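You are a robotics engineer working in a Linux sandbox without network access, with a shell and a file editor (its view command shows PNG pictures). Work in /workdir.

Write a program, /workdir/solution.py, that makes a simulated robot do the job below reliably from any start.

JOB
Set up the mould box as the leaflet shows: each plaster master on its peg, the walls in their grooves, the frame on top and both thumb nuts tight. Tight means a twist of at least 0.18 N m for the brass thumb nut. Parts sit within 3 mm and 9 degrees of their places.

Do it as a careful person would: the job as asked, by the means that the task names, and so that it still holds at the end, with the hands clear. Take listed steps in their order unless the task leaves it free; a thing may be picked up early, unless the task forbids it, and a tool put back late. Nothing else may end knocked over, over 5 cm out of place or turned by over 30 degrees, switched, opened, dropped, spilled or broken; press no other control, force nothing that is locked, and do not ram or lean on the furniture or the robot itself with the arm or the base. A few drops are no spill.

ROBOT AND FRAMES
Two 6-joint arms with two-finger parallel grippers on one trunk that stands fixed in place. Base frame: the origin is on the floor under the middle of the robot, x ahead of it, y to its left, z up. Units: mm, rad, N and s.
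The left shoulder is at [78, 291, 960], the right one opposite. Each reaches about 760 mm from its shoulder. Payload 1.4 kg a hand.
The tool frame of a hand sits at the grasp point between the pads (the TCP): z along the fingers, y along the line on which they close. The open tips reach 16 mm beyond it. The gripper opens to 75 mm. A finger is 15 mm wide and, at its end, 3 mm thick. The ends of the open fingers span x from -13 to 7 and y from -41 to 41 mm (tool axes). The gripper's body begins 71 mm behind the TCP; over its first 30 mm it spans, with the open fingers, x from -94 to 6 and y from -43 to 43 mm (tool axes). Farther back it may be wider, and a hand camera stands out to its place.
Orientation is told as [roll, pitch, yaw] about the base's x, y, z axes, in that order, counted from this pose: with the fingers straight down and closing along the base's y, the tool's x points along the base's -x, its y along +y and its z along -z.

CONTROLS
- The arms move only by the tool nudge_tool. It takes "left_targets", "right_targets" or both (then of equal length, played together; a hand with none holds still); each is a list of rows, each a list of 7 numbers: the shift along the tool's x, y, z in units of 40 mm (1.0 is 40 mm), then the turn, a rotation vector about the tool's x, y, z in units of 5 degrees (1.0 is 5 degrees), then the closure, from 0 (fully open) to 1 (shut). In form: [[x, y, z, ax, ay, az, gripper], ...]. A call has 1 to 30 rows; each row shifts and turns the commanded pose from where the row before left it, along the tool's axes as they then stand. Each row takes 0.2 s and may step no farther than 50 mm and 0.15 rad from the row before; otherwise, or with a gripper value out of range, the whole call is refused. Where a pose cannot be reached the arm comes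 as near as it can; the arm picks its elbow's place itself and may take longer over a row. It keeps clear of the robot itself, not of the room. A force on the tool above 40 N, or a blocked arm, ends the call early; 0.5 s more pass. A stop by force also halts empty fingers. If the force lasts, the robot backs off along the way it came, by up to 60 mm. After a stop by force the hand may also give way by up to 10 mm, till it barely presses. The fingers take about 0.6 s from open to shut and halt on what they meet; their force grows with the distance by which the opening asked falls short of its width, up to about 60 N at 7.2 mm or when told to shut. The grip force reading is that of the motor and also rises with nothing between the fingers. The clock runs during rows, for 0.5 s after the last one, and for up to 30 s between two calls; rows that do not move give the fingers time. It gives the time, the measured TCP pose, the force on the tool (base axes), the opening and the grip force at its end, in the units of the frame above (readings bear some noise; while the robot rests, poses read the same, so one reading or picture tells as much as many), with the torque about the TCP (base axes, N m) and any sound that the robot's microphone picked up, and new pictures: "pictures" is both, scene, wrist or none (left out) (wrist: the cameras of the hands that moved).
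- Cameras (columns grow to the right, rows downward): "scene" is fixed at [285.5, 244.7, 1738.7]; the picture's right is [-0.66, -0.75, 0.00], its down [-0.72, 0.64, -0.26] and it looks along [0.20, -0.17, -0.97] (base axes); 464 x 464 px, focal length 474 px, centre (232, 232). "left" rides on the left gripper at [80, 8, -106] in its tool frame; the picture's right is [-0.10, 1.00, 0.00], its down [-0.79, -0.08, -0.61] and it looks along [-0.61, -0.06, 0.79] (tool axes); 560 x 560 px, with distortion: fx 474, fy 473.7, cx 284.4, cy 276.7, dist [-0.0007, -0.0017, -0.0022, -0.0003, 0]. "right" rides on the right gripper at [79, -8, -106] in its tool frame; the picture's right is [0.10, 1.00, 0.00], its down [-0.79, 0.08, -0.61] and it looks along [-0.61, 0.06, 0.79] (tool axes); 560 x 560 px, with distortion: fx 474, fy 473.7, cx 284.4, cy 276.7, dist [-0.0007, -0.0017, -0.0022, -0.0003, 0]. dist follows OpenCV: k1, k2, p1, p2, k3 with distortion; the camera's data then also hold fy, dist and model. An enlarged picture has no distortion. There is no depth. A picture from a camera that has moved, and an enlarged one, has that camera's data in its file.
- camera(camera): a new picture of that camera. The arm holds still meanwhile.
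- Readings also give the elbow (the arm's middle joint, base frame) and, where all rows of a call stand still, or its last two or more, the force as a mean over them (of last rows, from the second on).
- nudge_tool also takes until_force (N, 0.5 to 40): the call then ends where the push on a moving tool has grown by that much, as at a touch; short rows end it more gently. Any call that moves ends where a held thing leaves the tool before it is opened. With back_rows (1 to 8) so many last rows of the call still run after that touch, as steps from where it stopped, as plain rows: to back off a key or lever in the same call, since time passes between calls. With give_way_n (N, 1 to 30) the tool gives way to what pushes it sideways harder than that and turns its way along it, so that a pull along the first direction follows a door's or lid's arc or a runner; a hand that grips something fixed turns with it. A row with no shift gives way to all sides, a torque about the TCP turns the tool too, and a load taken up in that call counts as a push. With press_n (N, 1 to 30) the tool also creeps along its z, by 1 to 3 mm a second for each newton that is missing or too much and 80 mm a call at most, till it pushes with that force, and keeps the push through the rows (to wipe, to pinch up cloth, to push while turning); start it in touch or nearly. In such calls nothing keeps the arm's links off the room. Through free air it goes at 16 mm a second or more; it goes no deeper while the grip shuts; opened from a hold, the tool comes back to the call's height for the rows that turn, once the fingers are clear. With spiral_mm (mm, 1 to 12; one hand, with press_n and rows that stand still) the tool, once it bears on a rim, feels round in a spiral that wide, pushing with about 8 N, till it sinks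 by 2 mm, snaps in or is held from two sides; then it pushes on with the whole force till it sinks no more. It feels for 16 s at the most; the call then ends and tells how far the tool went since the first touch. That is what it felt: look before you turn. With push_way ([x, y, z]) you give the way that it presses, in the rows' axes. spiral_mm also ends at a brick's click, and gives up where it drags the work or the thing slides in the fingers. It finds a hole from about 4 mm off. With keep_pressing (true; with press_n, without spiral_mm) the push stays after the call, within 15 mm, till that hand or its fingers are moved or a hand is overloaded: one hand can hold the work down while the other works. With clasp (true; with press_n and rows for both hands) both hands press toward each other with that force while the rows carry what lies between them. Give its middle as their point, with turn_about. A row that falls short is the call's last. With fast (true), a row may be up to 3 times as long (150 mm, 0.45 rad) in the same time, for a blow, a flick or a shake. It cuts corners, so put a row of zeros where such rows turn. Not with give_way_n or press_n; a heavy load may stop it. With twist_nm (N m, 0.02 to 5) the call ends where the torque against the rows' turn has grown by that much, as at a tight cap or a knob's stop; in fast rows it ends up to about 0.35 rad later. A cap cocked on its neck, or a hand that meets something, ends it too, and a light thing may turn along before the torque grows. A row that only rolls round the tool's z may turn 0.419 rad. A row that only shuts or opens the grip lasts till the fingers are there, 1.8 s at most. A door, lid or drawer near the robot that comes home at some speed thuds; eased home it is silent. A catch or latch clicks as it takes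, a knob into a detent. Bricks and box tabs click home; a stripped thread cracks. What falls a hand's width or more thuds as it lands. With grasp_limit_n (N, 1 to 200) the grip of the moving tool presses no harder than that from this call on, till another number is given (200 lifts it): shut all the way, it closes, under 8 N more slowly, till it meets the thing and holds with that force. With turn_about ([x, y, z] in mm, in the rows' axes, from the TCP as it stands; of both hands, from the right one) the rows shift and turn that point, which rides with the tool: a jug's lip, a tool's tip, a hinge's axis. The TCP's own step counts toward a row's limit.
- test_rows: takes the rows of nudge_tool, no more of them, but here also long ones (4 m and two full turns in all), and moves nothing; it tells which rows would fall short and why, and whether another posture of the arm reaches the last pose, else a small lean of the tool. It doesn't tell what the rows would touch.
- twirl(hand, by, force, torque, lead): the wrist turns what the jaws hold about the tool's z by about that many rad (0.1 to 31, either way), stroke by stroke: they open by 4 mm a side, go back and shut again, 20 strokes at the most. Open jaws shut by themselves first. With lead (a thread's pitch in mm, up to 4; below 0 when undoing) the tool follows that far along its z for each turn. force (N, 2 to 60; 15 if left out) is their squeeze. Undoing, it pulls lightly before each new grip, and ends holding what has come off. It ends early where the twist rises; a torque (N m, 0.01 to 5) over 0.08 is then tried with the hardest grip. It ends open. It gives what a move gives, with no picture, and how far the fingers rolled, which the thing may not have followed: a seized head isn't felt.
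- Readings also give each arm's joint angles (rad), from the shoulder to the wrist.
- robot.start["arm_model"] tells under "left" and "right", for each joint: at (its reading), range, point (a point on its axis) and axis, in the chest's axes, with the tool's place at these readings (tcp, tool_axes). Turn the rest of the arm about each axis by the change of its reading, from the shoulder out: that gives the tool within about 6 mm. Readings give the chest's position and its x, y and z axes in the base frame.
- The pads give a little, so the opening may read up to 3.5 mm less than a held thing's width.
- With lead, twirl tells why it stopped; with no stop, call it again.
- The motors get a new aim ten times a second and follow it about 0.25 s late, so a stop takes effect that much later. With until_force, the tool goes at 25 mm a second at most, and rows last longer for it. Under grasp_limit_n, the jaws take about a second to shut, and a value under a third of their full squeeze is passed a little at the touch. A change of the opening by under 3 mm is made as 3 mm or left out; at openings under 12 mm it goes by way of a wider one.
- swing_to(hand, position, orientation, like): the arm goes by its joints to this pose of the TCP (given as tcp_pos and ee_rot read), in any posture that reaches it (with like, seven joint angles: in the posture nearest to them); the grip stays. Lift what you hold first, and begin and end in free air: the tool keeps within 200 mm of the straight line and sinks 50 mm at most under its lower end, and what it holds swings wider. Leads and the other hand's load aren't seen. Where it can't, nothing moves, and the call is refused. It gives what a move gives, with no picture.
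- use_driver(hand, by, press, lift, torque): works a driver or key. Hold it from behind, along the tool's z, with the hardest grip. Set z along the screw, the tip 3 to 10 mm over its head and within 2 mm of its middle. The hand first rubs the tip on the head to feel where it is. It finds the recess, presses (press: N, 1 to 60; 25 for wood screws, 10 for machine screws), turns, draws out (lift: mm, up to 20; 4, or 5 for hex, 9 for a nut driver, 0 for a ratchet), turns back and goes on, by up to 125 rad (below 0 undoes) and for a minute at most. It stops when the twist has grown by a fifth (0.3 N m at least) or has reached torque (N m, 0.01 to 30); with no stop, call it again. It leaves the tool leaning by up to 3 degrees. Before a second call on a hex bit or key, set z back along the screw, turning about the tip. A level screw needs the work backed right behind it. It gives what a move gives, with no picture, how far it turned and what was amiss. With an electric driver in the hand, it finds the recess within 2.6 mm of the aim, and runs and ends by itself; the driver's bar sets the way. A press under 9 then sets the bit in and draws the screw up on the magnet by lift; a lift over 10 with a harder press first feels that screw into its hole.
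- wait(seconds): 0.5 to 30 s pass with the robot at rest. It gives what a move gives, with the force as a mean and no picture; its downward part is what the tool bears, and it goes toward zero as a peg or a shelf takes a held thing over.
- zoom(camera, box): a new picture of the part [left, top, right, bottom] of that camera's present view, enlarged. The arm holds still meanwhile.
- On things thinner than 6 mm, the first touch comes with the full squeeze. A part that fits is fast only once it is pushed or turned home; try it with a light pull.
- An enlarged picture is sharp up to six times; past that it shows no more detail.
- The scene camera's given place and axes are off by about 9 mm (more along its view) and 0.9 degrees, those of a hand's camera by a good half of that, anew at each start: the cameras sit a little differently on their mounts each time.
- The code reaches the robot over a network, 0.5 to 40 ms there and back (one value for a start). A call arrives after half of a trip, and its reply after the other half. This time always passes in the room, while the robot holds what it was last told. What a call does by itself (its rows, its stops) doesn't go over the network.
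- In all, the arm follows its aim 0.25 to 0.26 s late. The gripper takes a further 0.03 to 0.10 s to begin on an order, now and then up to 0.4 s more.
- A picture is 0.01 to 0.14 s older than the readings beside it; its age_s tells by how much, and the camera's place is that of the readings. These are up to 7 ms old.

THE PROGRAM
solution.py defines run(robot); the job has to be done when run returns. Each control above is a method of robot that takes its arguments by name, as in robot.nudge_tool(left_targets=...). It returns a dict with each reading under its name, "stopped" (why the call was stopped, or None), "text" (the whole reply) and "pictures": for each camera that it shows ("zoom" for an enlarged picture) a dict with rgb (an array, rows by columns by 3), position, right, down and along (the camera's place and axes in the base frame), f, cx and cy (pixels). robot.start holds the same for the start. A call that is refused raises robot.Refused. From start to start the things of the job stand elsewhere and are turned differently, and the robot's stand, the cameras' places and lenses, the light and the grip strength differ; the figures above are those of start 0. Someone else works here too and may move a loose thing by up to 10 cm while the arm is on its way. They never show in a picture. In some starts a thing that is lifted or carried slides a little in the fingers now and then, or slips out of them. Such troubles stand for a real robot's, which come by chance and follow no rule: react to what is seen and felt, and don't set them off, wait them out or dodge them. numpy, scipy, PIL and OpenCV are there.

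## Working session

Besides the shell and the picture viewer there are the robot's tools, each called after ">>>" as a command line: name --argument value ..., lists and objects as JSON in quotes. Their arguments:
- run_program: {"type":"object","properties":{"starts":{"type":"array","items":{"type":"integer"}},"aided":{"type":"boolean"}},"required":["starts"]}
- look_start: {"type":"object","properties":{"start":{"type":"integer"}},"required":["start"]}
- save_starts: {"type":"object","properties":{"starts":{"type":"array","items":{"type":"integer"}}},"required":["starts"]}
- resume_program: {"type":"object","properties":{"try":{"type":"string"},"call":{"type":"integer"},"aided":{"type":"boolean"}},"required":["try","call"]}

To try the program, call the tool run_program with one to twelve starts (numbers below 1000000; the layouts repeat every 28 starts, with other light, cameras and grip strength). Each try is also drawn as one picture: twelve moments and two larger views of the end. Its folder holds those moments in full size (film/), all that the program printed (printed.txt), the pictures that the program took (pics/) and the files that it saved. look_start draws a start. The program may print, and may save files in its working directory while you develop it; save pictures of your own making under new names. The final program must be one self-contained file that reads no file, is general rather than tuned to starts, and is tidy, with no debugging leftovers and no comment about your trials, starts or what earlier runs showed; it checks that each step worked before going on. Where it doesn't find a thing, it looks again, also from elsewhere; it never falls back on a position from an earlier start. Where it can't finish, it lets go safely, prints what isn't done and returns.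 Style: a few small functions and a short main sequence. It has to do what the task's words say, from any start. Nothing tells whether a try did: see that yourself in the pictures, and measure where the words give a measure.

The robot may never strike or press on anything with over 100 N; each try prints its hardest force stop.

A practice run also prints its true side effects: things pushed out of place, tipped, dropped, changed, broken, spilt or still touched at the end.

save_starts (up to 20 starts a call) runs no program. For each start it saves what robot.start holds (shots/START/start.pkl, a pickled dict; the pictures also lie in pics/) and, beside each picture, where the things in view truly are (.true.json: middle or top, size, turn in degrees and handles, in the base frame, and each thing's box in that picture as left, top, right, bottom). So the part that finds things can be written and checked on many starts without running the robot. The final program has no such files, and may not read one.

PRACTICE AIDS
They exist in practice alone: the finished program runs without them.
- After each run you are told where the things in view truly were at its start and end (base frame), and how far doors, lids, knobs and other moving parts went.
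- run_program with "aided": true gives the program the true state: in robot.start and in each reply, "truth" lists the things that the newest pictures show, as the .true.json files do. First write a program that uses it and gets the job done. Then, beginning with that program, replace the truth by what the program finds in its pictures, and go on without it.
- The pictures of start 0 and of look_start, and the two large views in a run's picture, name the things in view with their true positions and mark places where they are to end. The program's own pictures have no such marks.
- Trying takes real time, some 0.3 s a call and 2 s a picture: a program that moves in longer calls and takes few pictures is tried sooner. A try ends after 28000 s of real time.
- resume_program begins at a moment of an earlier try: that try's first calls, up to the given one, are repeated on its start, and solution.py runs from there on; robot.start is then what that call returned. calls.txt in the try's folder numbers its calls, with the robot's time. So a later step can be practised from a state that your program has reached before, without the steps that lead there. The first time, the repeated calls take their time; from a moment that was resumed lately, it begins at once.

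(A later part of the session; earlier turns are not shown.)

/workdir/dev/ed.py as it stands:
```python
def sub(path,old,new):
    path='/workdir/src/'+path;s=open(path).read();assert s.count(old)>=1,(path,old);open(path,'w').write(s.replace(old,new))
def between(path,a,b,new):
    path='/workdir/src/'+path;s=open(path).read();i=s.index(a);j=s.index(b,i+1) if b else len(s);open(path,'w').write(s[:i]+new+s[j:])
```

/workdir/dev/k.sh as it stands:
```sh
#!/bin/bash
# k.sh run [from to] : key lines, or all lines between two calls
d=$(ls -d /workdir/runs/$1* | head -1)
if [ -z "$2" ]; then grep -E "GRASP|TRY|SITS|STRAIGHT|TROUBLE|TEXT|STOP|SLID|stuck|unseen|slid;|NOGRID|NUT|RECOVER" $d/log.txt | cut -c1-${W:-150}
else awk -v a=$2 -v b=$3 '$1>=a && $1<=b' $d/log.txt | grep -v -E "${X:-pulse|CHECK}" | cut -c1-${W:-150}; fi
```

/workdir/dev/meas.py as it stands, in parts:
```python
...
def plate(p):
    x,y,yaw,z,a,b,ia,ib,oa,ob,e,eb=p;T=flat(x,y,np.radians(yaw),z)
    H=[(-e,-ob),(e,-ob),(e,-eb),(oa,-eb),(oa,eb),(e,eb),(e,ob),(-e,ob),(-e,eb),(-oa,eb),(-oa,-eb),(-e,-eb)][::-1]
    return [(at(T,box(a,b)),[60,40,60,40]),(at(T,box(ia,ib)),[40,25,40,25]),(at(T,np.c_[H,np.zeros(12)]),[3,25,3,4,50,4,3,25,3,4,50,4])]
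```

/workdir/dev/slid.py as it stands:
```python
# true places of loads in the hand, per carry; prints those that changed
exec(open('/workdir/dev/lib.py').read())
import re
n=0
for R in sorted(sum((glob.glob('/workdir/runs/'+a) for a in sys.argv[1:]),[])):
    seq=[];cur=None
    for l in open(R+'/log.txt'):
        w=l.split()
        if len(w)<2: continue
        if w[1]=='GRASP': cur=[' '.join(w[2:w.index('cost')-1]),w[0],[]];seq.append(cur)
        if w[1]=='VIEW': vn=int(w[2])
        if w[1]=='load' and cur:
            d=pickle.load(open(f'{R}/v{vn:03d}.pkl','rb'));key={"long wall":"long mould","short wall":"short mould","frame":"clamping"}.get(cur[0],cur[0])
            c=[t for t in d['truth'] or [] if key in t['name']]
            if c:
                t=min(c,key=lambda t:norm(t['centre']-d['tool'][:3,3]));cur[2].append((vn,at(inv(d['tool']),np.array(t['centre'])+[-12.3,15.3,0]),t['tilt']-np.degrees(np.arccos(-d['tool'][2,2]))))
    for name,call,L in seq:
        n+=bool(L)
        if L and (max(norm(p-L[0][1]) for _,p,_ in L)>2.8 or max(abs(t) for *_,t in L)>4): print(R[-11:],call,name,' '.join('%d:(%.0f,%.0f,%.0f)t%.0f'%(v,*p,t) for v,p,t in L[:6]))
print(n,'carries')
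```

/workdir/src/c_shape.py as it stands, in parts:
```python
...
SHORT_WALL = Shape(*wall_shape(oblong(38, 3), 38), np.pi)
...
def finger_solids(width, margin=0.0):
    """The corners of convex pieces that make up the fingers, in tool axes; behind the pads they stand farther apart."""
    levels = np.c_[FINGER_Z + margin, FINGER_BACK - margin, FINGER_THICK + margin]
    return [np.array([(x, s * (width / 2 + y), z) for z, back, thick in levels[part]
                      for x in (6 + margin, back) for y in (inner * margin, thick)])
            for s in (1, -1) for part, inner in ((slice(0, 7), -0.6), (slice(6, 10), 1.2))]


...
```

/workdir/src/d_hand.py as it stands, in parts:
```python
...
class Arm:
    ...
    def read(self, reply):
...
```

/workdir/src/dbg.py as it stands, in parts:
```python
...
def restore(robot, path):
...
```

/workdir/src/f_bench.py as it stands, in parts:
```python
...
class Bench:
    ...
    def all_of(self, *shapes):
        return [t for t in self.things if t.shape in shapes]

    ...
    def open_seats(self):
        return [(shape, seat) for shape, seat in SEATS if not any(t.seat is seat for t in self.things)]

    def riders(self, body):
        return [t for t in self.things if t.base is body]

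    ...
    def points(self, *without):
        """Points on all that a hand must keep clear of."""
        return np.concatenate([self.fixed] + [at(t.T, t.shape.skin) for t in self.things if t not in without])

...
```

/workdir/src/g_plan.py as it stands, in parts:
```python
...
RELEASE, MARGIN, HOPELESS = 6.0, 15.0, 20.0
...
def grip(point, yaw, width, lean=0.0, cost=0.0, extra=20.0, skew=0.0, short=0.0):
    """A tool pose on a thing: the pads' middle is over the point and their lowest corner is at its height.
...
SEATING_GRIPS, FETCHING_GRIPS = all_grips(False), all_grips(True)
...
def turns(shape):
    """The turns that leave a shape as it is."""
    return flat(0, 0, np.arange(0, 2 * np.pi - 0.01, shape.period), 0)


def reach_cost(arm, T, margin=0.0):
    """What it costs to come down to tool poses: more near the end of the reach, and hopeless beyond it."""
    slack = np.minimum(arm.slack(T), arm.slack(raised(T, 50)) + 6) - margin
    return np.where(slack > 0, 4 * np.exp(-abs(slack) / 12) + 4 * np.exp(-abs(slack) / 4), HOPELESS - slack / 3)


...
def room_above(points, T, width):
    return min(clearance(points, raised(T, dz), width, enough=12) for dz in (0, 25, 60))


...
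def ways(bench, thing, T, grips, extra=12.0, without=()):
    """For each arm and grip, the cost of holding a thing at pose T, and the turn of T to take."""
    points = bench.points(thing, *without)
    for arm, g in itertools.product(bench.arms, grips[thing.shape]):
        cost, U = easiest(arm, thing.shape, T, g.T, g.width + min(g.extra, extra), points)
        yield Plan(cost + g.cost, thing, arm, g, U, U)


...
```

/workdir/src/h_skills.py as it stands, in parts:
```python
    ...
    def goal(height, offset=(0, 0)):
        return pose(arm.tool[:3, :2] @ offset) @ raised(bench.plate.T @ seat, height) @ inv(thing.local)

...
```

>>> run_program --starts '[28,29,30,31,32,33,34,35,36,37,38,39]' --aided true

```text
start 28: the program ran to its end; ended at 950 s after 660 calls; force stops 0; side effects: none; picture: runs/033_start28/film.png
truly, at the start (base frame, mm): grooved mould plate middle [491.0, 125.0, 776.0], turned 0.0 degrees; wall block master middle [362.0, 300.0, 749.0], turned -133.0 degrees; double step master middle [347.0, 221.0, 751.0], turned -102.0 degrees; fluted column master middle [447.0, -43.0, 752.0], turned -168.0 degrees; floor square master middle [385.0, -92.0, 746.0], turned -52.0 degrees; long mould wall middle [581.0, 339.0, 767.0], turned -75.0 degrees; short mould wall middle [500.0, 318.0, 767.0], turned -75.0 degrees; long mould wall middle [540.0, 328.0, 767.0], turned -75.0 degrees; short mould wall middle [459.0, 307.0, 767.0], turned -75.0 degrees; clamping frame middle [510.0, -210.0, 757.0], turned -66.0 degrees; brass thumb nut middle [364.0, 26.0, 747.0], turned -3.0 degrees; brass thumb nut middle [513.0, -44.0, 747.0], turned 148.0 degrees; ribbed parts rest middle [510.0, -210.0, 747.0], turned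 -66.0 degrees; door middle [-100.0, 672.0, 999.0], turned to 0.0 degrees (shut 0.0, open 100.0); slotted parts holder middle [520.0, 323.0, 749.0], turned -75.0 degrees
truly, at the end (base frame, mm): grooved mould plate middle [423.0, 104.0, 776.0], turned -24.0 degrees; wall block master middle [406.0, 130.0, 763.0], turned 156.0 degrees; double step master middle [454.0, 106.0, 765.0], turned -24.0 degrees; fluted column master middle [437.0, 77.0, 766.0], turned -131.0 degrees; floor square master middle [391.0, 101.0, 760.0], turned -24.0 degrees; long mould wall middle [407.0, 68.0, 770.0], turned 156.0 degrees; short mould wall middle [355.0, -75.0, 762.0], turned -140.0 degrees; long mould wall middle [439.0, 139.0, 770.0], turned -24.0 degrees; short mould wall middle [547.0, 198.0, 762.0], turned -120.0 degrees; clamping frame middle [510.0, -210.0, 757.0], turned -66.0 degrees; brass thumb nut middle [364.0, 26.0, 747.0], turned -3.0 degrees; brass thumb nut middle [513.0, -44.0, 747.0], turned 148.0 degrees; slotted parts holder middle [469.0, 308.0, 749.0], turned -75.0 degrees; ribbed parts rest middle [510.0, -210.0, 747.0], turned -66.0 degrees
truly, parts that move: door turns from 0 (shut) to 100 (open) degrees: 0 at the start, 0 to 0 on the way, 0 at the end
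Trying again: the short wall is out of reach.
Trying again: the short wall is out of reach.
Trying again: the short wall is out of reach.
Trying again: the short wall is out of reach.
Not done: the frame is not in its place; the short wall is not in its place; the short wall is not in its place; the thumb nut is not in its place; the thumb nut is not in its place; a thumb nut is not tight; a thumb nut is not tight.

start 29: the program ran to its end; ended at 1032 s after 697 calls; force stops 0; side effects: none; picture: runs/033_start29/film.png
truly, at the start (base frame, mm): grooved mould plate middle [466.0, 107.0, 776.0], turned 113.0 degrees; wall block master middle [302.0, 154.0, 749.0], turned 63.0 degrees; double step master middle [321.0, 101.0, 751.0], turned 179.0 degrees; fluted column master middle [318.0, 52.0, 752.0], turned -61.0 degrees; floor square master middle [242.0, -154.0, 746.0], turned -71.0 degrees; long mould wall middle [448.0, 305.0, 767.0], turned -123.0 degrees; short mould wall middle [378.0, 351.0, 767.0], turned -123.0 degrees; long mould wall middle [413.0, 328.0, 767.0], turned -123.0 degrees; short mould wall middle [343.0, 374.0, 767.0], turned -123.0 degrees; clamping frame middle [426.0, -141.0, 757.0], turned -84.0 degrees; brass thumb nut middle [266.0, 4.0, 747.0], turned 116.0 degrees; brass thumb nut middle [321.0, -15.0, 747.0], turned -163.0 degrees; slotted parts holder middle [396.0, 339.0, 749.0], turned -123.0 degrees; ribbed parts rest middle [426.0, -141.0, 747.0], turned -84.0 degrees
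truly, at the end (base frame, mm): grooved mould plate middle [433.0, 106.0, 776.0], turned 77.0 degrees; double step master middle [425.0, 137.0, 765.0], turned -103.0 degrees; fluted column master middle [457.0, 125.0, 766.0], turned -118.0 degrees; long mould wall middle [472.0, 97.0, 770.0], turned -103.0 degrees; long mould wall middle [396.0, 115.0, 770.0], turned 77.0 degrees; short mould wall middle [274.0, 244.0, 762.0], turned -120.0 degrees; clamping frame middle [426.0, -141.0, 757.0], turned -84.0 degrees; slotted parts holder middle [395.0, 340.0, 749.0], turned -123.0 degrees; ribbed parts rest middle [426.0, -141.0, 747.0], turned -84.0 degrees; door lever middle [89.0, 722.0, 1021.0], turned to -0.0 degrees (shut 0.0, open 40.0)
truly, parts that move: door lever turns from 0 (shut) to 40 (open) degrees: -0 at the start, -0 to -0 on the way, -0 at the end
Trying again: the short wall is out of reach.
Trying again: the short wall is out of reach.
Trying again: the short wall is out of reach.
Trying again: the short wall is out of reach.
Not done: the frame is not in its place; the short wall is not in its place; the short wall is not in its place; the thumb nut is not in its place; the thumb nut is not in its place; a thumb nut is not tight; a thumb nut is not tight.

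start 30: the program ran to its end; ended at 1107 s after 742 calls; force stops 0; side effects: none; picture: runs/033_start30/film.png
truly, at the start (base frame, mm): grooved mould plate middle [557.0, 92.0, 776.0], turned -79.0 degrees; wall block master middle [683.0, 126.0, 749.0], turned 45.0 degrees; double step master middle [725.0, 362.0, 751.0], turned -51.0 degrees; fluted column master middle [413.0, 196.0, 752.0], turned 174.0 degrees; floor square master middle [382.0, 119.0, 746.0], turned 131.0 degrees; long mould wall middle [597.0, 360.0, 767.0], turned -72.0 degrees; short mould wall middle [517.0, 334.0, 767.0], turned -72.0 degrees; long mould wall middle [557.0, 347.0, 767.0], turned -72.0 degrees; short mould wall middle [477.0, 321.0, 767.0], turned -72.0 degrees; clamping frame middle [559.0, -189.0, 757.0], turned -84.0 degrees; brass thumb nut middle [403.0, -48.0, 747.0], turned 37.0 degrees; brass thumb nut middle [442.0, 119.0, 747.0], turned 175.0 degrees; slotted parts holder middle [537.0, 340.0, 749.0], turned -72.0 degrees; ribbed parts rest middle [559.0, -189.0, 747.0], turned -84.0 degrees
truly, at the end (base frame, mm): grooved mould plate middle [414.0, 106.0, 776.0], turned -54.0 degrees; wall block master middle [412.0, 137.0, 763.0], turned 126.0 degrees; double step master middle [442.0, 92.0, 765.0], turned -54.0 degrees; fluted column master middle [412.0, 75.0, 766.0], turned 163.0 degrees; floor square master middle [384.0, 119.0, 760.0], turned 126.0 degrees; long mould wall middle [382.0, 82.0, 770.0], turned 126.0 degrees; short mould wall middle [515.0, 197.0, 762.0], turned -100.0 degrees; long mould wall middle [446.0, 128.0, 770.0], turned -54.0 degrees; short mould wall middle [411.0, 296.0, 767.0], turned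 -72.0 degrees; clamping frame middle [559.0, -189.0, 757.0], turned -84.0 degrees; brass thumb nut middle [403.0, -48.0, 747.0], turned 37.0 degrees; brass thumb nut middle [350.0, 371.0, 747.0], turned -174.0 degrees; slotted parts holder middle [471.0, 316.0, 749.0], turned -72.0 degrees; ribbed parts rest middle [559.0, -189.0, 747.0], turned -84.0 degrees
Trying again: the short wall is out of reach.
Trying again: the short wall is out of reach.
Trying again: the short wall is out of reach.
Trying again: the short wall is out of reach.
Not done: the frame is not in its place; the short wall is not in its place; the short wall is not in its place; the thumb nut is not in its place; the thumb nut is not in its place; a thumb nut is not tight; a thumb nut is not tight.

start 31: the program ran to its end; ended at 888 s after 594 calls; force stops 0; side effects: none; picture: runs/033_start31/film.png
truly, at the start (base frame, mm): grooved mould plate middle [443.0, 190.0, 776.0], turned 80.0 degrees; wall block master middle [295.0, 494.0, 749.0], turned 9.0 degrees; double step master middle [255.0, 376.0, 751.0], turned -101.0 degrees; fluted column master middle [296.0, 314.0, 752.0], turned -6.0 degrees; floor square master middle [258.0, 130.0, 746.0], turned -66.0 degrees; long mould wall middle [488.0, 380.0, 767.0], turned -118.0 degrees; short mould wall middle [414.0, 419.0, 767.0], turned -118.0 degrees; long mould wall middle [451.0, 400.0, 767.0], turned -118.0 degrees; short mould wall middle [377.0, 439.0, 767.0], turned -118.0 degrees; clamping frame middle [430.0, -34.0, 757.0], turned -108.0 degrees; brass thumb nut middle [236.0, -37.0, 747.0], turned -171.0 degrees; brass thumb nut middle [315.0, 68.0, 747.0], turned 88.0 degrees; ribbed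 parts rest middle [430.0, -34.0, 747.0], turned -108.0 degrees; slotted parts holder middle [432.0, 409.0, 749.0], turned -118.0 degrees
truly, at the end (base frame, mm): grooved mould plate middle [443.0, 190.0, 776.0], turned 80.0 degrees; wall block master middle [422.0, 167.0, 763.0], turned 80.0 degrees; double step master middle [433.0, 221.0, 765.0], turned 80.0 degrees; fluted column master middle [466.0, 211.0, 766.0], turned -44.0 degrees; floor square master middle [454.0, 160.0, 760.0], turned 80.0 degrees; long mould wall middle [482.0, 184.0, 770.0], turned -100.0 degrees; short mould wall middle [414.0, 419.0, 767.0], turned -118.0 degrees; long mould wall middle [405.0, 197.0, 770.0], turned 80.0 degrees; short mould wall middle [292.0, 307.0, 762.0], turned -120.0 degrees; clamping frame middle [430.0, -34.0, 757.0], turned -108.0 degrees; brass thumb nut middle [236.0, -37.0, 747.0], turned -171.0 degrees; brass thumb nut middle [315.0, 68.0, 747.0], turned 88.0 degrees; slotted parts holder middle [432.0, 410.0, 749.0], turned -118.0 degrees
Trying again: the short wall is out of reach.
Trying again: the short wall is out of reach.
Trying again: the short wall is out of reach.
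Trying again: the short wall is out of reach.
Not done: the frame is not in its place; the short wall is not in its place; the short wall is not in its place; the thumb nut is not in its place; the thumb nut is not in its place; a thumb nut is not tight; a thumb nut is not tight.

start 32: the program ran to its end; ended at 950 s after 658 calls; force stops 0; side effects: none; picture: runs/033_start32/film.png
truly, at the start (base frame, mm): grooved mould plate middle [426.0, 85.0, 776.0], turned -14.0 degrees; wall block master middle [331.0, 337.0, 749.0], turned 160.0 degrees; double step master middle [272.0, 16.0, 751.0], turned -112.0 degrees; fluted column master middle [351.0, -137.0, 752.0], turned -20.0 degrees; floor square master middle [281.0, -124.0, 746.0], turned -48.0 degrees; long mould wall middle [545.0, 350.0, 767.0], turned -97.0 degrees; short mould wall middle [461.0, 361.0, 767.0], turned -97.0 degrees; long mould wall middle [503.0, 355.0, 767.0], turned -97.0 degrees; short mould wall middle [420.0, 366.0, 767.0], turned -97.0 degrees; clamping frame middle [486.0, -147.0, 757.0], turned -94.0 degrees; brass thumb nut middle [412.0, 246.0, 747.0], turned -91.0 degrees; brass thumb nut middle [273.0, 87.0, 747.0], turned -107.0 degrees; ribbed parts rest middle [486.0, -147.0, 747.0], turned -94.0 degrees; slotted parts holder middle [482.0, 358.0, 749.0], turned -97.0 degrees
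truly, at the end (base frame, mm): grooved mould plate middle [336.0, 105.0, 776.0], turned -26.0 degrees; wall block master middle [320.0, 132.0, 763.0], turned 154.0 degrees; double step master middle [368.0, 106.0, 765.0], turned -26.0 degrees; fluted column master middle [349.0, 77.0, 766.0], turned 43.0 degrees; floor square master middle [304.0, 103.0, 760.0], turned -116.0 degrees; long mould wall middle [319.0, 70.0, 770.0], turned 154.0 degrees; short mould wall middle [499.0, 197.0, 762.0], turned -100.0 degrees; long mould wall middle [354.0, 140.0, 770.0], turned -26.0 degrees; short mould wall middle [258.0, 371.0, 762.0], turned -100.0 degrees; clamping frame middle [486.0, -147.0, 757.0], turned -94.0 degrees; brass thumb nut middle [412.0, 246.0, 747.0], turned -91.0 degrees; brass thumb nut middle [244.0, 230.0, 747.0], turned -106.0 degrees; slotted parts holder middle [460.0, 361.0, 749.0], turned -97.0 degrees; ribbed parts rest middle [486.0, -147.0, 747.0], turned -94.0 degrees
Trying again: the short wall is out of reach.
Trying again: the short wall is out of reach.
Trying again: the short wall is out of reach.
Trying again: the short wall is out of reach.
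Not done: the frame is not in its place; the short wall is not in its place; the short wall is not in its place; the thumb nut is not in its place; the thumb nut is not in its place; a thumb nut is not tight; a thumb nut is not tight.

start 33: the program ran to its end; ended at 995 s after 633 calls; force stops 0; side effects: none; picture: runs/033_start33/film.png
truly, at the start (base frame, mm): grooved mould plate middle [467.0, 130.0, 776.0], turned 127.0 degrees; wall block master middle [349.0, 303.0, 749.0], turned -139.0 degrees; double step master middle [326.0, 199.0, 751.0], turned -101.0 degrees; fluted column master middle [307.0, -159.0, 752.0], turned 91.0 degrees; floor square master middle [351.0, -178.0, 746.0], turned -49.0 degrees; long mould wall middle [541.0, 356.0, 767.0], turned -89.0 degrees; short mould wall middle [457.0, 355.0, 767.0], turned -89.0 degrees; long mould wall middle [499.0, 356.0, 767.0], turned -89.0 degrees; short mould wall middle [415.0, 355.0, 767.0], turned -89.0 degrees; clamping frame middle [494.0, -130.0, 757.0], turned -83.0 degrees; brass thumb nut middle [582.0, -208.0, 747.0], turned 87.0 degrees; brass thumb nut middle [255.0, -155.0, 747.0], turned 114.0 degrees; ribbed parts rest middle [494.0, -130.0, 747.0], turned -83.0 degrees; slotted parts holder middle [478.0, 356.0, 749.0], turned -89.0 degrees
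truly, at the end (base frame, mm): grooved mould plate middle [360.0, 51.0, 776.0], turned 127.0 degrees; wall block master middle [362.0, 19.0, 763.0], turned -53.0 degrees; double step master middle [331.0, 64.0, 765.0], turned 127.0 degrees; fluted column master middle [361.0, 81.0, 766.0], turned 81.0 degrees; floor square master middle [390.0, 37.0, 760.0], turned 127.0 degrees; long mould wall middle [391.0, 75.0, 770.0], turned -53.0 degrees; short mould wall middle [452.0, 214.0, 762.0], turned -100.0 degrees; long mould wall middle [328.0, 27.0, 770.0], turned 127.0 degrees; clamping frame middle [494.0, -130.0, 757.0], turned -83.0 degrees; brass thumb nut middle [582.0, -208.0, 747.0], turned 87.0 degrees; brass thumb nut middle [255.0, -155.0, 747.0], turned 114.0 degrees; slotted parts holder middle [465.0, 356.0, 749.0], turned -89.0 degrees; ribbed parts rest middle [494.0, -130.0, 747.0], turned -83.0 degrees
Trying again: the wall block would not go in.
Trying again: the wall block would not go in.
Trying again: the short wall is out of reach.
Trying again: the short wall is out of reach.
Not done: the frame is not in its place; the short wall is not in its place; the short wall is not in its place; the thumb nut is not in its place; the thumb nut is not in its place; a thumb nut is not tight; a thumb nut is not tight.

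start 34: the program ran to its end; ended at 401 s after 226 calls; force stops 0; side effects: none; picture: runs/033_start34/film.png
truly, at the start (base frame, mm): grooved mould plate middle [525.0, 28.0, 776.0], turned -92.0 degrees; wall block master middle [737.0, 250.0, 749.0], turned 149.0 degrees; double step master middle [451.0, 269.0, 751.0], turned 92.0 degrees; fluted column master middle [376.0, -52.0, 752.0], turned -73.0 degrees; floor square master middle [412.0, -328.0, 746.0], turned -100.0 degrees; long mould wall middle [642.0, 247.0, 767.0], turned -92.0 degrees; short mould wall middle [558.0, 250.0, 767.0], turned -92.0 degrees; long mould wall middle [600.0, 249.0, 767.0], turned -92.0 degrees; short mould wall middle [516.0, 251.0, 767.0], turned -92.0 degrees; clamping frame middle [624.0, -260.0, 757.0], turned -86.0 degrees; brass thumb nut middle [460.0, -199.0, 747.0], turned 10.0 degrees; brass thumb nut middle [413.0, 91.0, 747.0], turned -36.0 degrees; door middle [-100.0, 622.0, 999.0], turned to 0.0 degrees (shut 0.0, open 100.0); ribbed parts rest middle [624.0, -260.0, 747.0], turned -86.0 degrees
truly, at the end (base frame, mm): grooved mould plate middle [412.0, 83.0, 776.0], turned -130.0 degrees; wall block master middle [737.0, 250.0, 749.0], turned 149.0 degrees; double step master middle [451.0, 269.0, 751.0], turned 92.0 degrees; fluted column master middle [376.0, -52.0, 752.0], turned -73.0 degrees; floor square master middle [412.0, -328.0, 746.0], turned -100.0 degrees; long mould wall middle [642.0, 247.0, 767.0], turned -92.0 degrees; short mould wall middle [558.0, 250.0, 767.0], turned -92.0 degrees; long mould wall middle [600.0, 249.0, 767.0], turned -92.0 degrees; short mould wall middle [516.0, 251.0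, 767.0], turned -92.0 degrees; clamping frame middle [624.0, -260.0, 757.0], turned -86.0 degrees; brass thumb nut middle [460.0, -199.0, 747.0], turned 10.0 degrees; brass thumb nut middle [337.0, 168.0, 747.0], turned -44.0 degrees; slotted parts holder middle [579.0, 249.0, 749.0], turned -92.0 degrees; door middle [-100.0, 622.0, 999.0], turned to 0.0 degrees (shut 0.0, open 100.0)
truly, parts that move: door turns from 0 (shut) to 100 (open) degrees: 0 at the start, 0 to 0 on the way, 0 at the end
Trying again: the holder can't be moved.
Trying again: the holder can't be moved.
Trying again: the holder can't be moved.
Trying again: the holder can't be moved.
Not done: the frame is not in its place; the long wall is not in its place; the long wall is not in its place; the short wall is not in its place; the short wall is not in its place; the wall block is not in its place; the double step is not in its place; the column is not in its place; the floor square is not in its place; the thumb nut is not in its place; the thumb nut is not in its place; a thumb nut is not tight; a thumb nut is not tight.

start 35: the program ran to its end; ended at 980 s after 678 calls; force stops 0; side effects: none; picture: runs/033_start35/film.png
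truly, at the start (base frame, mm): grooved mould plate middle [552.0, 127.0, 776.0], turned -76.0 degrees; wall block master middle [463.0, 336.0, 749.0], turned 120.0 degrees; double step master middle [352.0, 437.0, 751.0], turned 45.0 degrees; fluted column master middle [487.0, -41.0, 752.0], turned -2.0 degrees; floor square master middle [459.0, -125.0, 746.0], turned -55.0 degrees; long mould wall middle [665.0, 364.0, 767.0], turned -88.0 degrees; short mould wall middle [581.0, 362.0, 767.0], turned -88.0 degrees; long mould wall middle [623.0, 363.0, 767.0], turned -88.0 degrees; short mould wall middle [539.0, 361.0, 767.0], turned -88.0 degrees; clamping frame middle [574.0, -170.0, 757.0], turned -90.0 degrees; brass thumb nut middle [396.0, -79.0, 747.0], turned 57.0 degrees; brass thumb nut middle [407.0, 205.0, 747.0], turned -50.0 degrees; ribbed parts rest middle [574.0, -170.0, 747.0], turned -90.0 degrees
truly, at the end (base frame, mm): grooved mould plate middle [417.0, 87.0, 776.0], turned -51.0 degrees; wall block master middle [413.0, 118.0, 763.0], turned 129.0 degrees; double step master middle [445.0, 75.0, 765.0], turned -51.0 degrees; fluted column master middle [417.0, 57.0, 766.0], turned 15.0 degrees; floor square master middle [386.0, 98.0, 760.0], turned -51.0 degrees; long mould wall middle [387.0, 62.0, 770.0], turned 129.0 degrees; short mould wall middle [519.0, 212.0, 762.0], turned -100.0 degrees; long mould wall middle [447.0, 112.0, 770.0], turned -51.0 degrees; short mould wall middle [401.0, 356.0, 767.0], turned -88.0 degrees; clamping frame middle [574.0, -170.0, 757.0], turned -90.0 degrees; brass thumb nut middle [396.0, -79.0, 747.0], turned 57.0 degrees; brass thumb nut middle [369.0, 229.0, 747.0], turned -44.0 degrees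; slotted parts holder middle [464.0, 358.0, 749.0], turned -88.0 degrees; ribbed parts rest middle [574.0, -170.0, 747.0], turned -90.0 degrees
Trying again: the short wall is out of reach.
Trying again: the short wall is out of reach.
Trying again: the short wall is out of reach.
Trying again: the short wall is out of reach.
Not done: the frame is not in its place; the short wall is not in its place; the short wall is not in its place; the thumb nut is not in its place; the thumb nut is not in its place; a thumb nut is not tight; a thumb nut is not tight.

start 36: the program ran to its end; ended at 942 s after 606 calls; force stops 0; side effects: none; picture: runs/033_start36/film.png
truly, at the start (base frame, mm): grooved mould plate middle [596.0, 51.0, 776.0], turned 87.0 degrees; wall block master middle [486.0, 443.0, 749.0], turned 145.0 degrees; double step master middle [351.0, 72.0, 751.0], turned 167.0 degrees; fluted column master middle [484.0, 148.0, 752.0], turned 73.0 degrees; floor square master middle [512.0, 208.0, 746.0], turned 10.0 degrees; long mould wall middle [609.0, 302.0, 767.0], turned -114.0 degrees; short mould wall middle [532.0, 336.0, 767.0], turned -114.0 degrees; long mould wall middle [571.0, 319.0, 767.0], turned -114.0 degrees; short mould wall middle [494.0, 353.0, 767.0], turned -114.0 degrees; clamping frame middle [599.0, -170.0, 757.0], turned -84.0 degrees; brass thumb nut middle [465.0, 100.0, 747.0], turned -165.0 degrees; brass thumb nut middle [350.0, -221.0, 747.0], turned 70.0 degrees; ribbed parts rest middle [599.0, -170.0, 747.0], turned -84.0 degrees; door middle [-100.0, 672.0, 999.0], turned to 0.0 degrees (shut 0.0, open 100.0); slotted parts holder middle [551.0, 328.0, 749.0], turned -114.0 degrees
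truly, at the end (base frame, mm): grooved mould plate middle [412.0, 85.0, 776.0], turned 63.0 degrees; wall block master middle [385.0, 70.0, 763.0], turned -117.0 degrees; double step master middle [411.0, 117.0, 765.0], turned 63.0 degrees; fluted column master middle [439.0, 98.0, 766.0], turned -30.0 degrees; floor square master middle [413.0, 53.0, 760.0], turned 153.0 degrees; long mould wall middle [447.0, 68.0, 770.0], turned -117.0 degrees; short mould wall middle [352.0, 278.0, 762.0], turned -120.0 degrees; long mould wall middle [377.0, 103.0, 770.0], turned 63.0 degrees; short mould wall middle [465.0, 244.0, 762.0], turned -120.0 degrees; clamping frame middle [599.0, -170.0, 757.0], turned -84.0 degrees; brass thumb nut middle [354.0, -43.0, 747.0], turned -165.0 degrees; brass thumb nut middle [350.0, -221.0, 747.0], turned 70.0 degrees; slotted parts holder middle [475.0, 364.0, 749.0], turned -114.0 degrees
truly, parts that move: door turns from 0 (shut) to 100 (open) degrees: 0 at the start, 0 to 0 on the way, 0 at the end
Trying again: the fingers missed the plate.
Trying again: the double step is not where it was.
Trying again: the short wall is out of reach.
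Trying again: the short wall is out of reach.
Not done: the frame is not in its place; the short wall is not in its place; the short wall is not in its place; the thumb nut is not in its place; the thumb nut is not in its place; a thumb nut is not tight; a thumb nut is not tight.

start 37: the program ran to its end; ended at 973 s after 683 calls; force stops 0; side effects: none; picture: runs/033_start37/film.png
truly, at the start (base frame, mm): grooved mould plate middle [450.0, 55.0, 776.0], turned -83.0 degrees; wall block master middle [639.0, 401.0, 749.0], turned 15.0 degrees; double step master middle [385.0, 208.0, 751.0], turned 58.0 degrees; fluted column master middle [328.0, -189.0, 752.0], turned -76.0 degrees; floor square master middle [301.0, 80.0, 746.0], turned 165.0 degrees; long mould wall middle [604.0, 230.0, 767.0], turned -102.0 degrees; short mould wall middle [522.0, 247.0, 767.0], turned -102.0 degrees; long mould wall middle [563.0, 239.0, 767.0], turned -102.0 degrees; short mould wall middle [481.0, 256.0, 767.0], turned -102.0 degrees; clamping frame middle [553.0, -190.0, 757.0], turned -79.0 degrees; brass thumb nut middle [375.0, -156.0, 747.0], turned 93.0 degrees; brass thumb nut middle [458.0, -269.0, 747.0], turned 95.0 degrees; ribbed parts rest middle [553.0, -190.0, 747.0], turned -79.0 degrees; slotted parts holder middle [542.0, 243.0, 749.0], turned -102.0 degrees
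truly, at the end (base frame, mm): grooved mould plate middle [366.0, 44.0, 776.0], turned -46.0 degrees; wall block master middle [361.0, 75.0, 763.0], turned -46.0 degrees; double step master middle [396.0, 35.0, 765.0], turned -46.0 degrees; fluted column master middle [369.0, 14.0, 766.0], turned -76.0 degrees; floor square master middle [335.0, 53.0, 760.0], turned -136.0 degrees; long mould wall middle [338.0, 16.0, 770.0], turned 134.0 degrees; short mould wall middle [307.0, 373.0, 762.0], turned -100.0 degrees; long mould wall middle [394.0, 71.0, 770.0], turned -46.0 degrees; short mould wall middle [306.0, 262.0, 762.0], turned -100.0 degrees; clamping frame middle [553.0, -190.0, 757.0], turned -79.0 degrees; brass thumb nut middle [375.0, -156.0, 747.0], turned 93.0 degrees; brass thumb nut middle [458.0, -269.0, 747.0], turned 95.0 degrees; slotted parts holder middle [469.0, 259.0, 749.0], turned -102.0 degrees; ribbed parts rest middle [553.0, -190.0, 747.0], turned -79.0 degrees
Trying again: the short wall is out of reach.
Trying again: the short wall is out of reach.
Trying again: the short wall is out of reach.
Trying again: the short wall is out of reach.
Not done: the frame is not in its place; the short wall is not in its place; the short wall is not in its place; the thumb nut is not in its place; the thumb nut is not in its place; a thumb nut is not tight; a thumb nut is not tight.

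start 38: the program ran to its end; ended at 1018 s after 683 calls; force stops 0; side effects: none; picture: runs/033_start38/film.png
truly, at the start (base frame, mm): grooved mould plate middle [366.0, 143.0, 776.0], turned -146.0 degrees; wall block master middle [309.0, 325.0, 749.0], turned 121.0 degrees; double step master middle [364.0, 350.0, 751.0], turned 161.0 degrees; fluted column master middle [566.0, 110.0, 752.0], turned 65.0 degrees; floor square master middle [555.0, 49.0, 746.0], turned 152.0 degrees; long mould wall middle [550.0, 346.0, 767.0], turned -94.0 degrees; short mould wall middle [466.0, 351.0, 767.0], turned -94.0 degrees; long mould wall middle [508.0, 349.0, 767.0], turned -94.0 degrees; short mould wall middle [424.0, 354.0, 767.0], turned -94.0 degrees; clamping frame middle [488.0, -96.0, 757.0], turned -87.0 degrees; brass thumb nut middle [517.0, 204.0, 747.0], turned 96.0 degrees; brass thumb nut middle [396.0, -50.0, 747.0], turned 178.0 degrees; ribbed parts rest middle [488.0, -96.0, 747.0], turned -87.0 degrees; slotted parts holder middle [487.0, 350.0, 749.0], turned -94.0 degrees
truly, at the end (base frame, mm): grooved mould plate middle [339.0, 104.0, 776.0], turned 153.0 degrees; wall block master middle [354.0, 77.0, 763.0], turned 153.0 degrees; double step master middle [307.0, 103.0, 765.0], turned 154.0 degrees; fluted column master middle [325.0, 132.0, 766.0], turned 11.0 degrees; floor square master middle [371.0, 105.0, 760.0], turned 153.0 degrees; long mould wall middle [357.0, 139.0, 770.0], turned -27.0 degrees; short mould wall middle [421.0, 228.0, 762.0], turned -100.0 degrees; long mould wall middle [321.0, 69.0, 770.0], turned 153.0 degrees; clamping frame middle [488.0, -96.0, 757.0], turned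 -87.0 degrees; brass thumb nut middle [517.0, 204.0, 747.0], turned 96.0 degrees; brass thumb nut middle [396.0, -50.0, 747.0], turned 178.0 degrees; slotted parts holder middle [466.0, 353.0, 749.0], turned -93.0 degrees; ribbed parts rest middle [488.0, -96.0, 747.0], turned -87.0 degrees
Trying again: the short wall is out of reach.
Trying again: the short wall is out of reach.
Trying again: the short wall is out of reach.
Trying again: the short wall is out of reach.
Not done: the frame is not in its place; the short wall is not in its place; the short wall is not in its place; the thumb nut is not in its place; the thumb nut is not in its place; a thumb nut is not tight; a thumb nut is not tight.

start 39: the program ran to its end; ended at 1086 s after 721 calls; force stops 0; side effects: none; picture: runs/033_start39/film.png
truly, at the start (base frame, mm): grooved mould plate middle [516.0, 152.0, 776.0], turned -96.0 degrees; wall block master middle [621.0, 461.0, 749.0], turned 64.0 degrees; double step master middle [621.0, 277.0, 751.0], turned 35.0 degrees; fluted column master middle [443.0, 298.0, 752.0], turned -18.0 degrees; floor square master middle [668.0, 141.0, 746.0], turned 164.0 degrees; long mould wall middle [539.0, 410.0, 767.0], turned -89.0 degrees; short mould wall middle [455.0, 409.0, 767.0], turned -89.0 degrees; long mould wall middle [497.0, 410.0, 767.0], turned -89.0 degrees; short mould wall middle [413.0, 408.0, 767.0], turned -89.0 degrees; clamping frame middle [648.0, -81.0, 757.0], turned -92.0 degrees; brass thumb nut middle [381.0, 179.0, 747.0], turned 136.0 degrees; brass thumb nut middle [415.0, -121.0, 747.0], turned 3.0 degrees; slotted parts holder middle [476.0, 409.0, 749.0], turned -89.0 degrees; door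 middle [-100.0, 772.0, 999.0], turned to 0.0 degrees (shut 0.0, open 100.0); ribbed parts rest middle [648.0, -81.0, 747.0], turned -92.0 degrees
truly, at the end (base frame, mm): grooved mould plate middle [436.0, 91.0, 776.0], turned -120.0 degrees; wall block master middle [464.0, 105.0, 763.0], turned 61.0 degrees; double step master middle [435.0, 60.0, 765.0], turned -120.0 degrees; fluted column master middle [408.0, 80.0, 766.0], turned -134.0 degrees; floor square master middle [436.0, 124.0, 760.0], turned -30.0 degrees; long mould wall middle [470.0, 71.0, 770.0], turned -120.0 degrees; short mould wall middle [484.0, 276.0, 762.0], turned -80.0 degrees; long mould wall middle [402.0, 110.0, 770.0], turned 60.0 degrees; short mould wall middle [369.0, 276.0, 762.0], turned -80.0 degrees; clamping frame middle [648.0, -81.0, 757.0], turned -92.0 degrees; brass thumb nut middle [381.0, 179.0, 747.0], turned 136.0 degrees; brass thumb nut middle [415.0, -121.0, 747.0], turned 3.0 degrees; slotted parts holder middle [447.0, 409.0, 749.0], turned -88.0 degrees
truly, parts that move: door turns from 0 (shut) to 100 (open) degrees: 0 at the start, 0 to 0 on the way, 0 at the end
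Trying again: the short wall is out of reach.
Trying again: the short wall is out of reach.
Trying again: the short wall is out of reach.
Trying again: the short wall is out of reach.
Not done: the frame is not in its place; the short wall is not in its place; the short wall is not in its place; the thumb nut is not in its place; the thumb nut is not in its place; a thumb nut is not tight; a thumb nut is not tight.
```

```bash
cd /workdir && dev/k.sh 033_start31 | tail -22; ls runs/033_start31/ck_*; cat > /tmp/a.py <<'EOF'
exec(open('/workdir/dev/lib.py').read())
import re
R='/workdir/runs/033_start31'
c=[int(l.split()[0]) for l in open(R+'/log.txt') if 'CHECKPOINT seated' in l][-1]
b=restore(None,f'{R}/ck_{c}.pkl')
sh,seat=b.open_seats()[0]
for t in b.all_of(SHORT_WALL):
    for w in ways(b,t,t.T,SEATING_GRIPS): print('pick',w.arm.name,w.cost)
    for w in ways(b,t,b.plate.T@seat,SEATING_GRIPS,RELEASE):
        T=w.goal@w.grip.T
        print('place',w.arm.name,w.cost,[ (reach_cost(w.arm,b.plate.T@seat@k@w.grip.T), room_above(b.points(t),b.plate.T@seat@k@w.grip.T,12)) for k in turns(sh)])
for t in b.riders(b.plate): print(t.name,t.local[:3,3],t.leans)
EOF
python3 /tmp/a.py
```

```text
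200   SITS long wall True (0,0,-0.1) (0.2,0,0.1) T[-1.1,1.1,-0.1 y0 t0]
200 GRASP long wall left cost 0.69 at (474.6,396.5) lean 0.0 to (468.3,199.9)
223   TRY 0 long wall (-1.2,0.2,1.4) (0.3,0.4,0.3) depth 4.12 F (-2.7,0.4,-0.6)
228   SITS long wall True (-0.2,0,-0.2) (-0.2,0,0) T[-1.1,1.1,-0.2 y0 t0]
228   SITS long wall True (-0.2,0,-0.2) (-0.2,0,0) T[-1.1,1.1,-0.2 y0 t0]
228   SITS long wall True (0.1,0,-0.1) (0.1,-0.1,0) T[-1.0,1.3,-0.1 y0 t0]
228 GRASP short wall left cost 21.14 at (363.4,455.7) lean 0.0 to (280,324)
246 GRASP short wall left cost 20.37 at (276.6,324.1) lean 0.0 to (280,324)
266 GRASP short wall left cost 20.36 at (279.1,323.4) lean 0.0 to (280,324)
284 TROUBLE the short wall is out of reach
288 GRASP short wall left cost 20.36 at (279.5,323.4) lean 0.0 to (280,324)
306 GRASP short wall left cost 20.36 at (279.4,322.8) lean 0.0 to (280,324)
329 GRASP short wall left cost 20.36 at (280.1,323.7) lean 0.0 to (280,324)
348 TROUBLE the short wall is out of reach
410 GRASP short wall left cost 20.36 at (278.7,323.2) lean 0.0 to (280,324)
432 GRASP short wall left cost 20.37 at (276.1,323) lean 0.0 to (280,324)
451 GRASP short wall left cost 20.36 at (279.5,323.5) lean 0.0 to (280,324)
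469 TROUBLE the short wall is out of reach
531 GRASP short wall left cost 20.36 at (279.2,323.4) lean 0.0 to (280,324)
552 GRASP short wall left cost 20.37 at (276.4,323.1) lean 0.0 to (280,324)
570 GRASP short wall left cost 20.36 at (279.3,323.7) lean 0.0 to (280,324)
588 TROUBLE the short wall is out of reach
runs/033_start31/ck_100.pkl
runs/033_start31/ck_116.pkl
runs/033_start31/ck_126.pkl
runs/033_start31/ck_144.pkl
runs/033_start31/ck_154.pkl
runs/033_start31/ck_172.pkl
runs/033_start31/ck_184.pkl
runs/033_start31/ck_200.pkl
runs/033_start31/ck_211.pkl
runs/033_start31/ck_228.pkl
runs/033_start31/ck_284.pkl
runs/033_start31/ck_348.pkl
runs/033_start31/ck_410.pkl
runs/033_start31/ck_469.pkl
runs/033_start31/ck_531.pkl
runs/033_start31/ck_588.pkl
runs/033_start31/ck_62.pkl
runs/033_start31/ck_74.pkl
runs/033_start31/ck_91.pkl
pick left 0.14687073853348867
pick right 95.91780010277672
place left 20.014427139843463 [(array(77.51), np.float64(0.36819999999994657)), (array(0.01), np.float64(0.36819999999994657))]
place right 28.034567003341614 [(array(28.03), np.float64(0.36819999999994657)), (array(42.43), np.float64(0.36819999999994657))]
pick left 0.1466580989593736
pick right 96.79749043012932
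place left 20.014427139843463 [(array(77.51), np.float64(0.36819999999994657)), (array(0.01), np.float64(0.36819999999994657))]
place right 28.034567003341614 [(array(28.03), np.float64(0.36819999999994657)), (array(42.43), np.float64(0.36819999999994657))]
long wall [  0.22 -38.96   7.84] False
long wall [ 0.12 38.98  7.9 ] False
wall block [-26.17  16.84  13.68] False
double step [28.3  15.14 13.72] False
column [ 24.4  -19.08  13.78] False
floor square [-28.5  -15.54  13.82] False
```

```bash
cd /workdir && cat > /tmp/p.py <<'EOF'
exec(open('/workdir/dev/ed.py').read())
sub('c_shape.py','((slice(0, 7), -0.6), (slice(6, 10), 1.2))','((slice(0, 5), -0.6), (slice(4, 7), -0.6), (slice(6, 10), 1.2))')
EOF
python3 /tmp/p.py; python3 /tmp/a.py | head -4; for s in 33 34 36; do echo == $s; dev/k.sh 033_start$s | head -32; done; python3 dev/slid.py 033 2>&1 | tail -20
```

```text
pick left 0.14687073853348867
pick right 95.91780010277672
place left 4.6826332860240765 [(array(77.51), np.float64(1.6159999999999464)), (array(0.01), np.float64(1.6159999999999464))]
place right 28.034567003341614 [(array(28.03), np.float64(1.6159999999999464)), (array(42.43), np.float64(1.6159999999999464))]
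== 33
62 GRASP plate left cost 1.62 at (453.7,145.7) lean 0.0 to (340,60)
77   slid; miss (-4.8,-0.2,-2.7) (0.4,0.4,0) F (3.3,-0.6,-0.1,-0.2,0.1,0)
82 GRASP wall block left cost 3.24 at (335.4,319) lean 0.0 to (349,34.9)
106   TRY 0 wall block (-0.2,-0.2,4.4) (0.2,0,0.1) depth 1.59 F (0.3,-0.2,4.7)
112   TRY 1 wall block (-0.2,0,4.4) (0.3,0.1,0.1) depth 1.59 F (1.4,-1.6,5.6)
119   TRY 2 wall block (1,3.8,6.6) (-0.1,-0.2,0) depth -0.71 F (-3.9,1.7,2.4)
126   TRY 3 wall block (-0.3,-0.1,4.1) (0.2,0,0.4) depth 1.82 F (-3.4,2.6,4.1)
136   TRY 4 wall block (-0.3,-0.3,4.2) (-0.1,0,0.5) depth 1.78 F (0.2,1.3,4.6)
142   TRY 5 wall block (-0.3,-0.4,4.6) (-0.2,0.2,0.6) depth 1.32 F (-2.1,1.4,4.7)
152   TRY 6 wall block (-0.3,-0.3,3.6) (-0.2,-0.4,0.4) depth 2.24 F (1.4,-0.5,5.2)
159   TRY 7 wall block (-0.5,-0.5,4.7) (-0.3,0.3,0.4) depth 1.13 F (-4.7,5.2,4.8)
159 TROUBLE the wall block would not go in
173   TRY 0 wall block (-0.3,0.4,4.2) (0.1,0,0) depth 1.74 F (-1.1,0.8,4.6)
178   TRY 1 wall block (-0.4,0.4,4.5) (0.1,0.2,0.1) depth 1.37 F (-2.6,2.8,4.3)
183   TRY 2 wall block (-0.3,3.2,6.7) (-0.1,0.1,0) depth -0.68 F (-1.1,0.2,2)
190   TRY 3 wall block (-0.3,-0.2,4) (-0.2,-0.2,0.5) depth 1.92 F (0.6,0.1,5.9)
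199   TRY 4 wall block (-0.3,-0.3,3.9) (0.3,-0.2,0.1) depth 2.03 F (-1.9,1.1,5.4)
208   TRY 5 wall block (-0.4,-0.3,4.6) (-0.3,0.2,0.4) depth 1.34 F (-4.1,4.5,5.4)
218   TRY 6 wall block (-0.3,-0.3,3.4) (-0.3,-0.6,0.3) depth 2.37 F (-3.7,3.4,4.9)
228   TRY 7 wall block (-0.6,-0.6,4.8) (-0.6,0.4,0.6) depth 1.02 F (-2.7,2.4,5.5)
228 TROUBLE the wall block would not go in
297 GRASP wall block right cost 2.26 at (246.7,-41.6) lean 0.0 to (349.2,35.2)
323  load SLID wall block (-0.4,0.5,0) (3.2,2.4,0.1) ncc 0.68 0.62 T[-1.0,0.9,1.7 y-0 t2]
323   TRY 0 wall block (-0.6,-3.6,7.2) (-0.9,-3.5,0) depth -2.45 F (-1.3,-0.4,5.4)
331  load SLID wall block (-0.4,0.5,0) (3.2,2.4,0) ncc 0.67 0.6 T[-0.9,0.8,1.0 y0 t2]
331   TRY 1 wall block (0.9,0.3,2.5) (-0.3,-3.8,0.2) depth 2.16 F (-2.8,-3.7,0.2)
340  load SLID wall block (-0.4,0.5,-0.5) (3.2,2.4,0) ncc 0.68 0.61 T[-0.9,0.5,0.2 y-0 t2]
340   TRY 2 wall block (1.8,3.4,6.7) (-0.1,-3.9,0.2) depth -2.04 F (-2.2,-2.4,1.8)
348  load SLID wall block (-0.4,0.5,0) (3.2,2.4,0) ncc 0.67 0.6 T[-1.2,0.8,1.6 y-0 t2]
348   TRY 3 wall block (0.5,-0.4,3.1) (-0.1,-3.8,0) depth 1.57 F (0.3,-0.4,0)
358  load SLID wall block (-0.4,0.5,0) (3.2,2.4,0) ncc 0.67 0.6 T[-0.8,0.4,1.3 y0 t2]
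358   TRY 4 wall block (0.4,0.3,1.9) (-0.1,-3.7,0.3) depth 2.89 F (-2.8,-2.6,3.4)
== 34
62 GRASP thumb nut left cost 1.02 at (401.3,104.5) lean 0.0 to (328,180)
84 GRASP plate left cost 17.98 at (513.2,41.7) lean 0.0 to (400,100)
93   slid; miss (-1.7,1.9,0.2) (0.8,0.8,-0.4) F (-1,1.7,-0.4,-0.1,-0.1,0.1)
98 TROUBLE the holder can't be moved
100 TROUBLE the holder can't be moved
160 TROUBLE the holder can't be moved
222 TROUBLE the holder can't be moved
== 36
62 GRASP double step left cost 0.97 at (339,86.6) lean 0.0 to (328,180)
85 GRASP thumb nut left cost 1.42 at (452.8,114.6) lean 0.0 to (344,-28)
106 GRASP column left cost 1.19 at (472.5,163.2) lean 0.0 to (408,260)
125 GRASP plate left cost 15.92 at (584.9,66) lean 0.0 to (400,100)
141 TROUBLE the fingers missed the plate
204 GRASP plate left cost 15.61 at (584.9,66) lean 0.0 to (400,100)
219   slid; miss (1,0.4,0.5) (0.1,0,-0.9) F (-3.6,0.9,0,0,0,0.1)
224 GRASP wall block left cost 2.76 at (474.5,457.9) lean 0.0 to (373.2,84.7)
248   TRY 0 wall block (0.6,0.2,0.7) (0,0,0) depth 5.33 F (-1.7,1.6,-0.5)
253   SITS wall block True (0,0.3,0.2) (-0.1,0,-0.5) T[0.3,-0.6,0.7 y-0 t0]
253 GRASP double step left cost 3.12 at (328.3,179.2) lean 0.0 to (399.5,131.8)
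256 TROUBLE the double step is not where it was
317 GRASP double step left cost 3.09 at (350.5,232.3) lean 0.0 to (399.5,131.9)
342   TRY 0 double step (0.3,0.4,0.4) (0.2,0.3,0.4) depth 5.49 F (-0.4,0,4)
347   SITS double step True (0.2,0,-0.1) (0,0.1,0.1) T[0.9,-0.3,-0.1 y0 t0]
347 GRASP column left cost 1.27 at (407.2,258.4) lean 0.0 to (428,112.9)
371   TRY 0 column (0.9,0,3.2) (0,-0.2,0) depth 2.74 F (2.9,-1.4,-0.1)
379   TRY 1 column (0.8,-0.1,1.2) (-0.1,-0.1,0.1) depth 4.79 F (-0.2,-0.2,-1.3)
384   SITS column True (-0.3,0.5,-0.2) (-0.2,-0.1,0) T[0.5,-0.5,-0.2 y2 t0]
384 GRASP floor square left cost 3.17 at (500.8,223.1) lean 0.0 to (401.7,67.9)
407   TRY 0 floor square (0.2,0.3,0.3) (0,0.1,0.1) depth 5.71 F (-4.4,1.5,-0.1)
412   SITS floor square True (-0.3,0.3,-0.1) (-0.1,0,-0.2) T[0.6,-0.6,-0.1 y-0 t0]
412 GRASP long wall left cost 4.51 at (559,334) lean 0.0 to (365.3,117.7)
428  SLID (0.2,0.2,-6) (0.4,-0.2,-0.1) s 0.5 0.99
437   TRY 0 long wall (0.1,0.2,0.1) (0.3,0,0) depth 5.9 F (1.1,-1.1,-0.1)
442   SITS long wall True (0,0,0.2) (-0.1,0.1,0.1) T[0.5,-0.3,0.2 y0 t0]
442   SITS long wall True (0,0,0.2) (-0.1,0.1,0.1) T[0.5,-0.3,0.2 y0 t0]
442 GRASP short wall left cost 0.22 at (482.2,368.3) lean 0.0 to (451.4,381.6)
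450   slid; miss (-8.9,-0.5,-1.4) (-0.1,1.6,-0.3) F (2.1,0,0.4,0,-0.1,0.1)
455 GRASP long wall left cost 1.13 at (519.8,357.4) lean 0.0 to (434.8,82.6)
478   TRY 0 long wall (-0.5,0.5,0.2) (0.2,0,0) depth 5.79 F (-1.5,0.8,-1.3)
483   SITS long wall True (0.1,0.2,0.3) (-0.1,0,-0.3) T[0.6,-0.6,0.3 y0 t0]
0 carries
```

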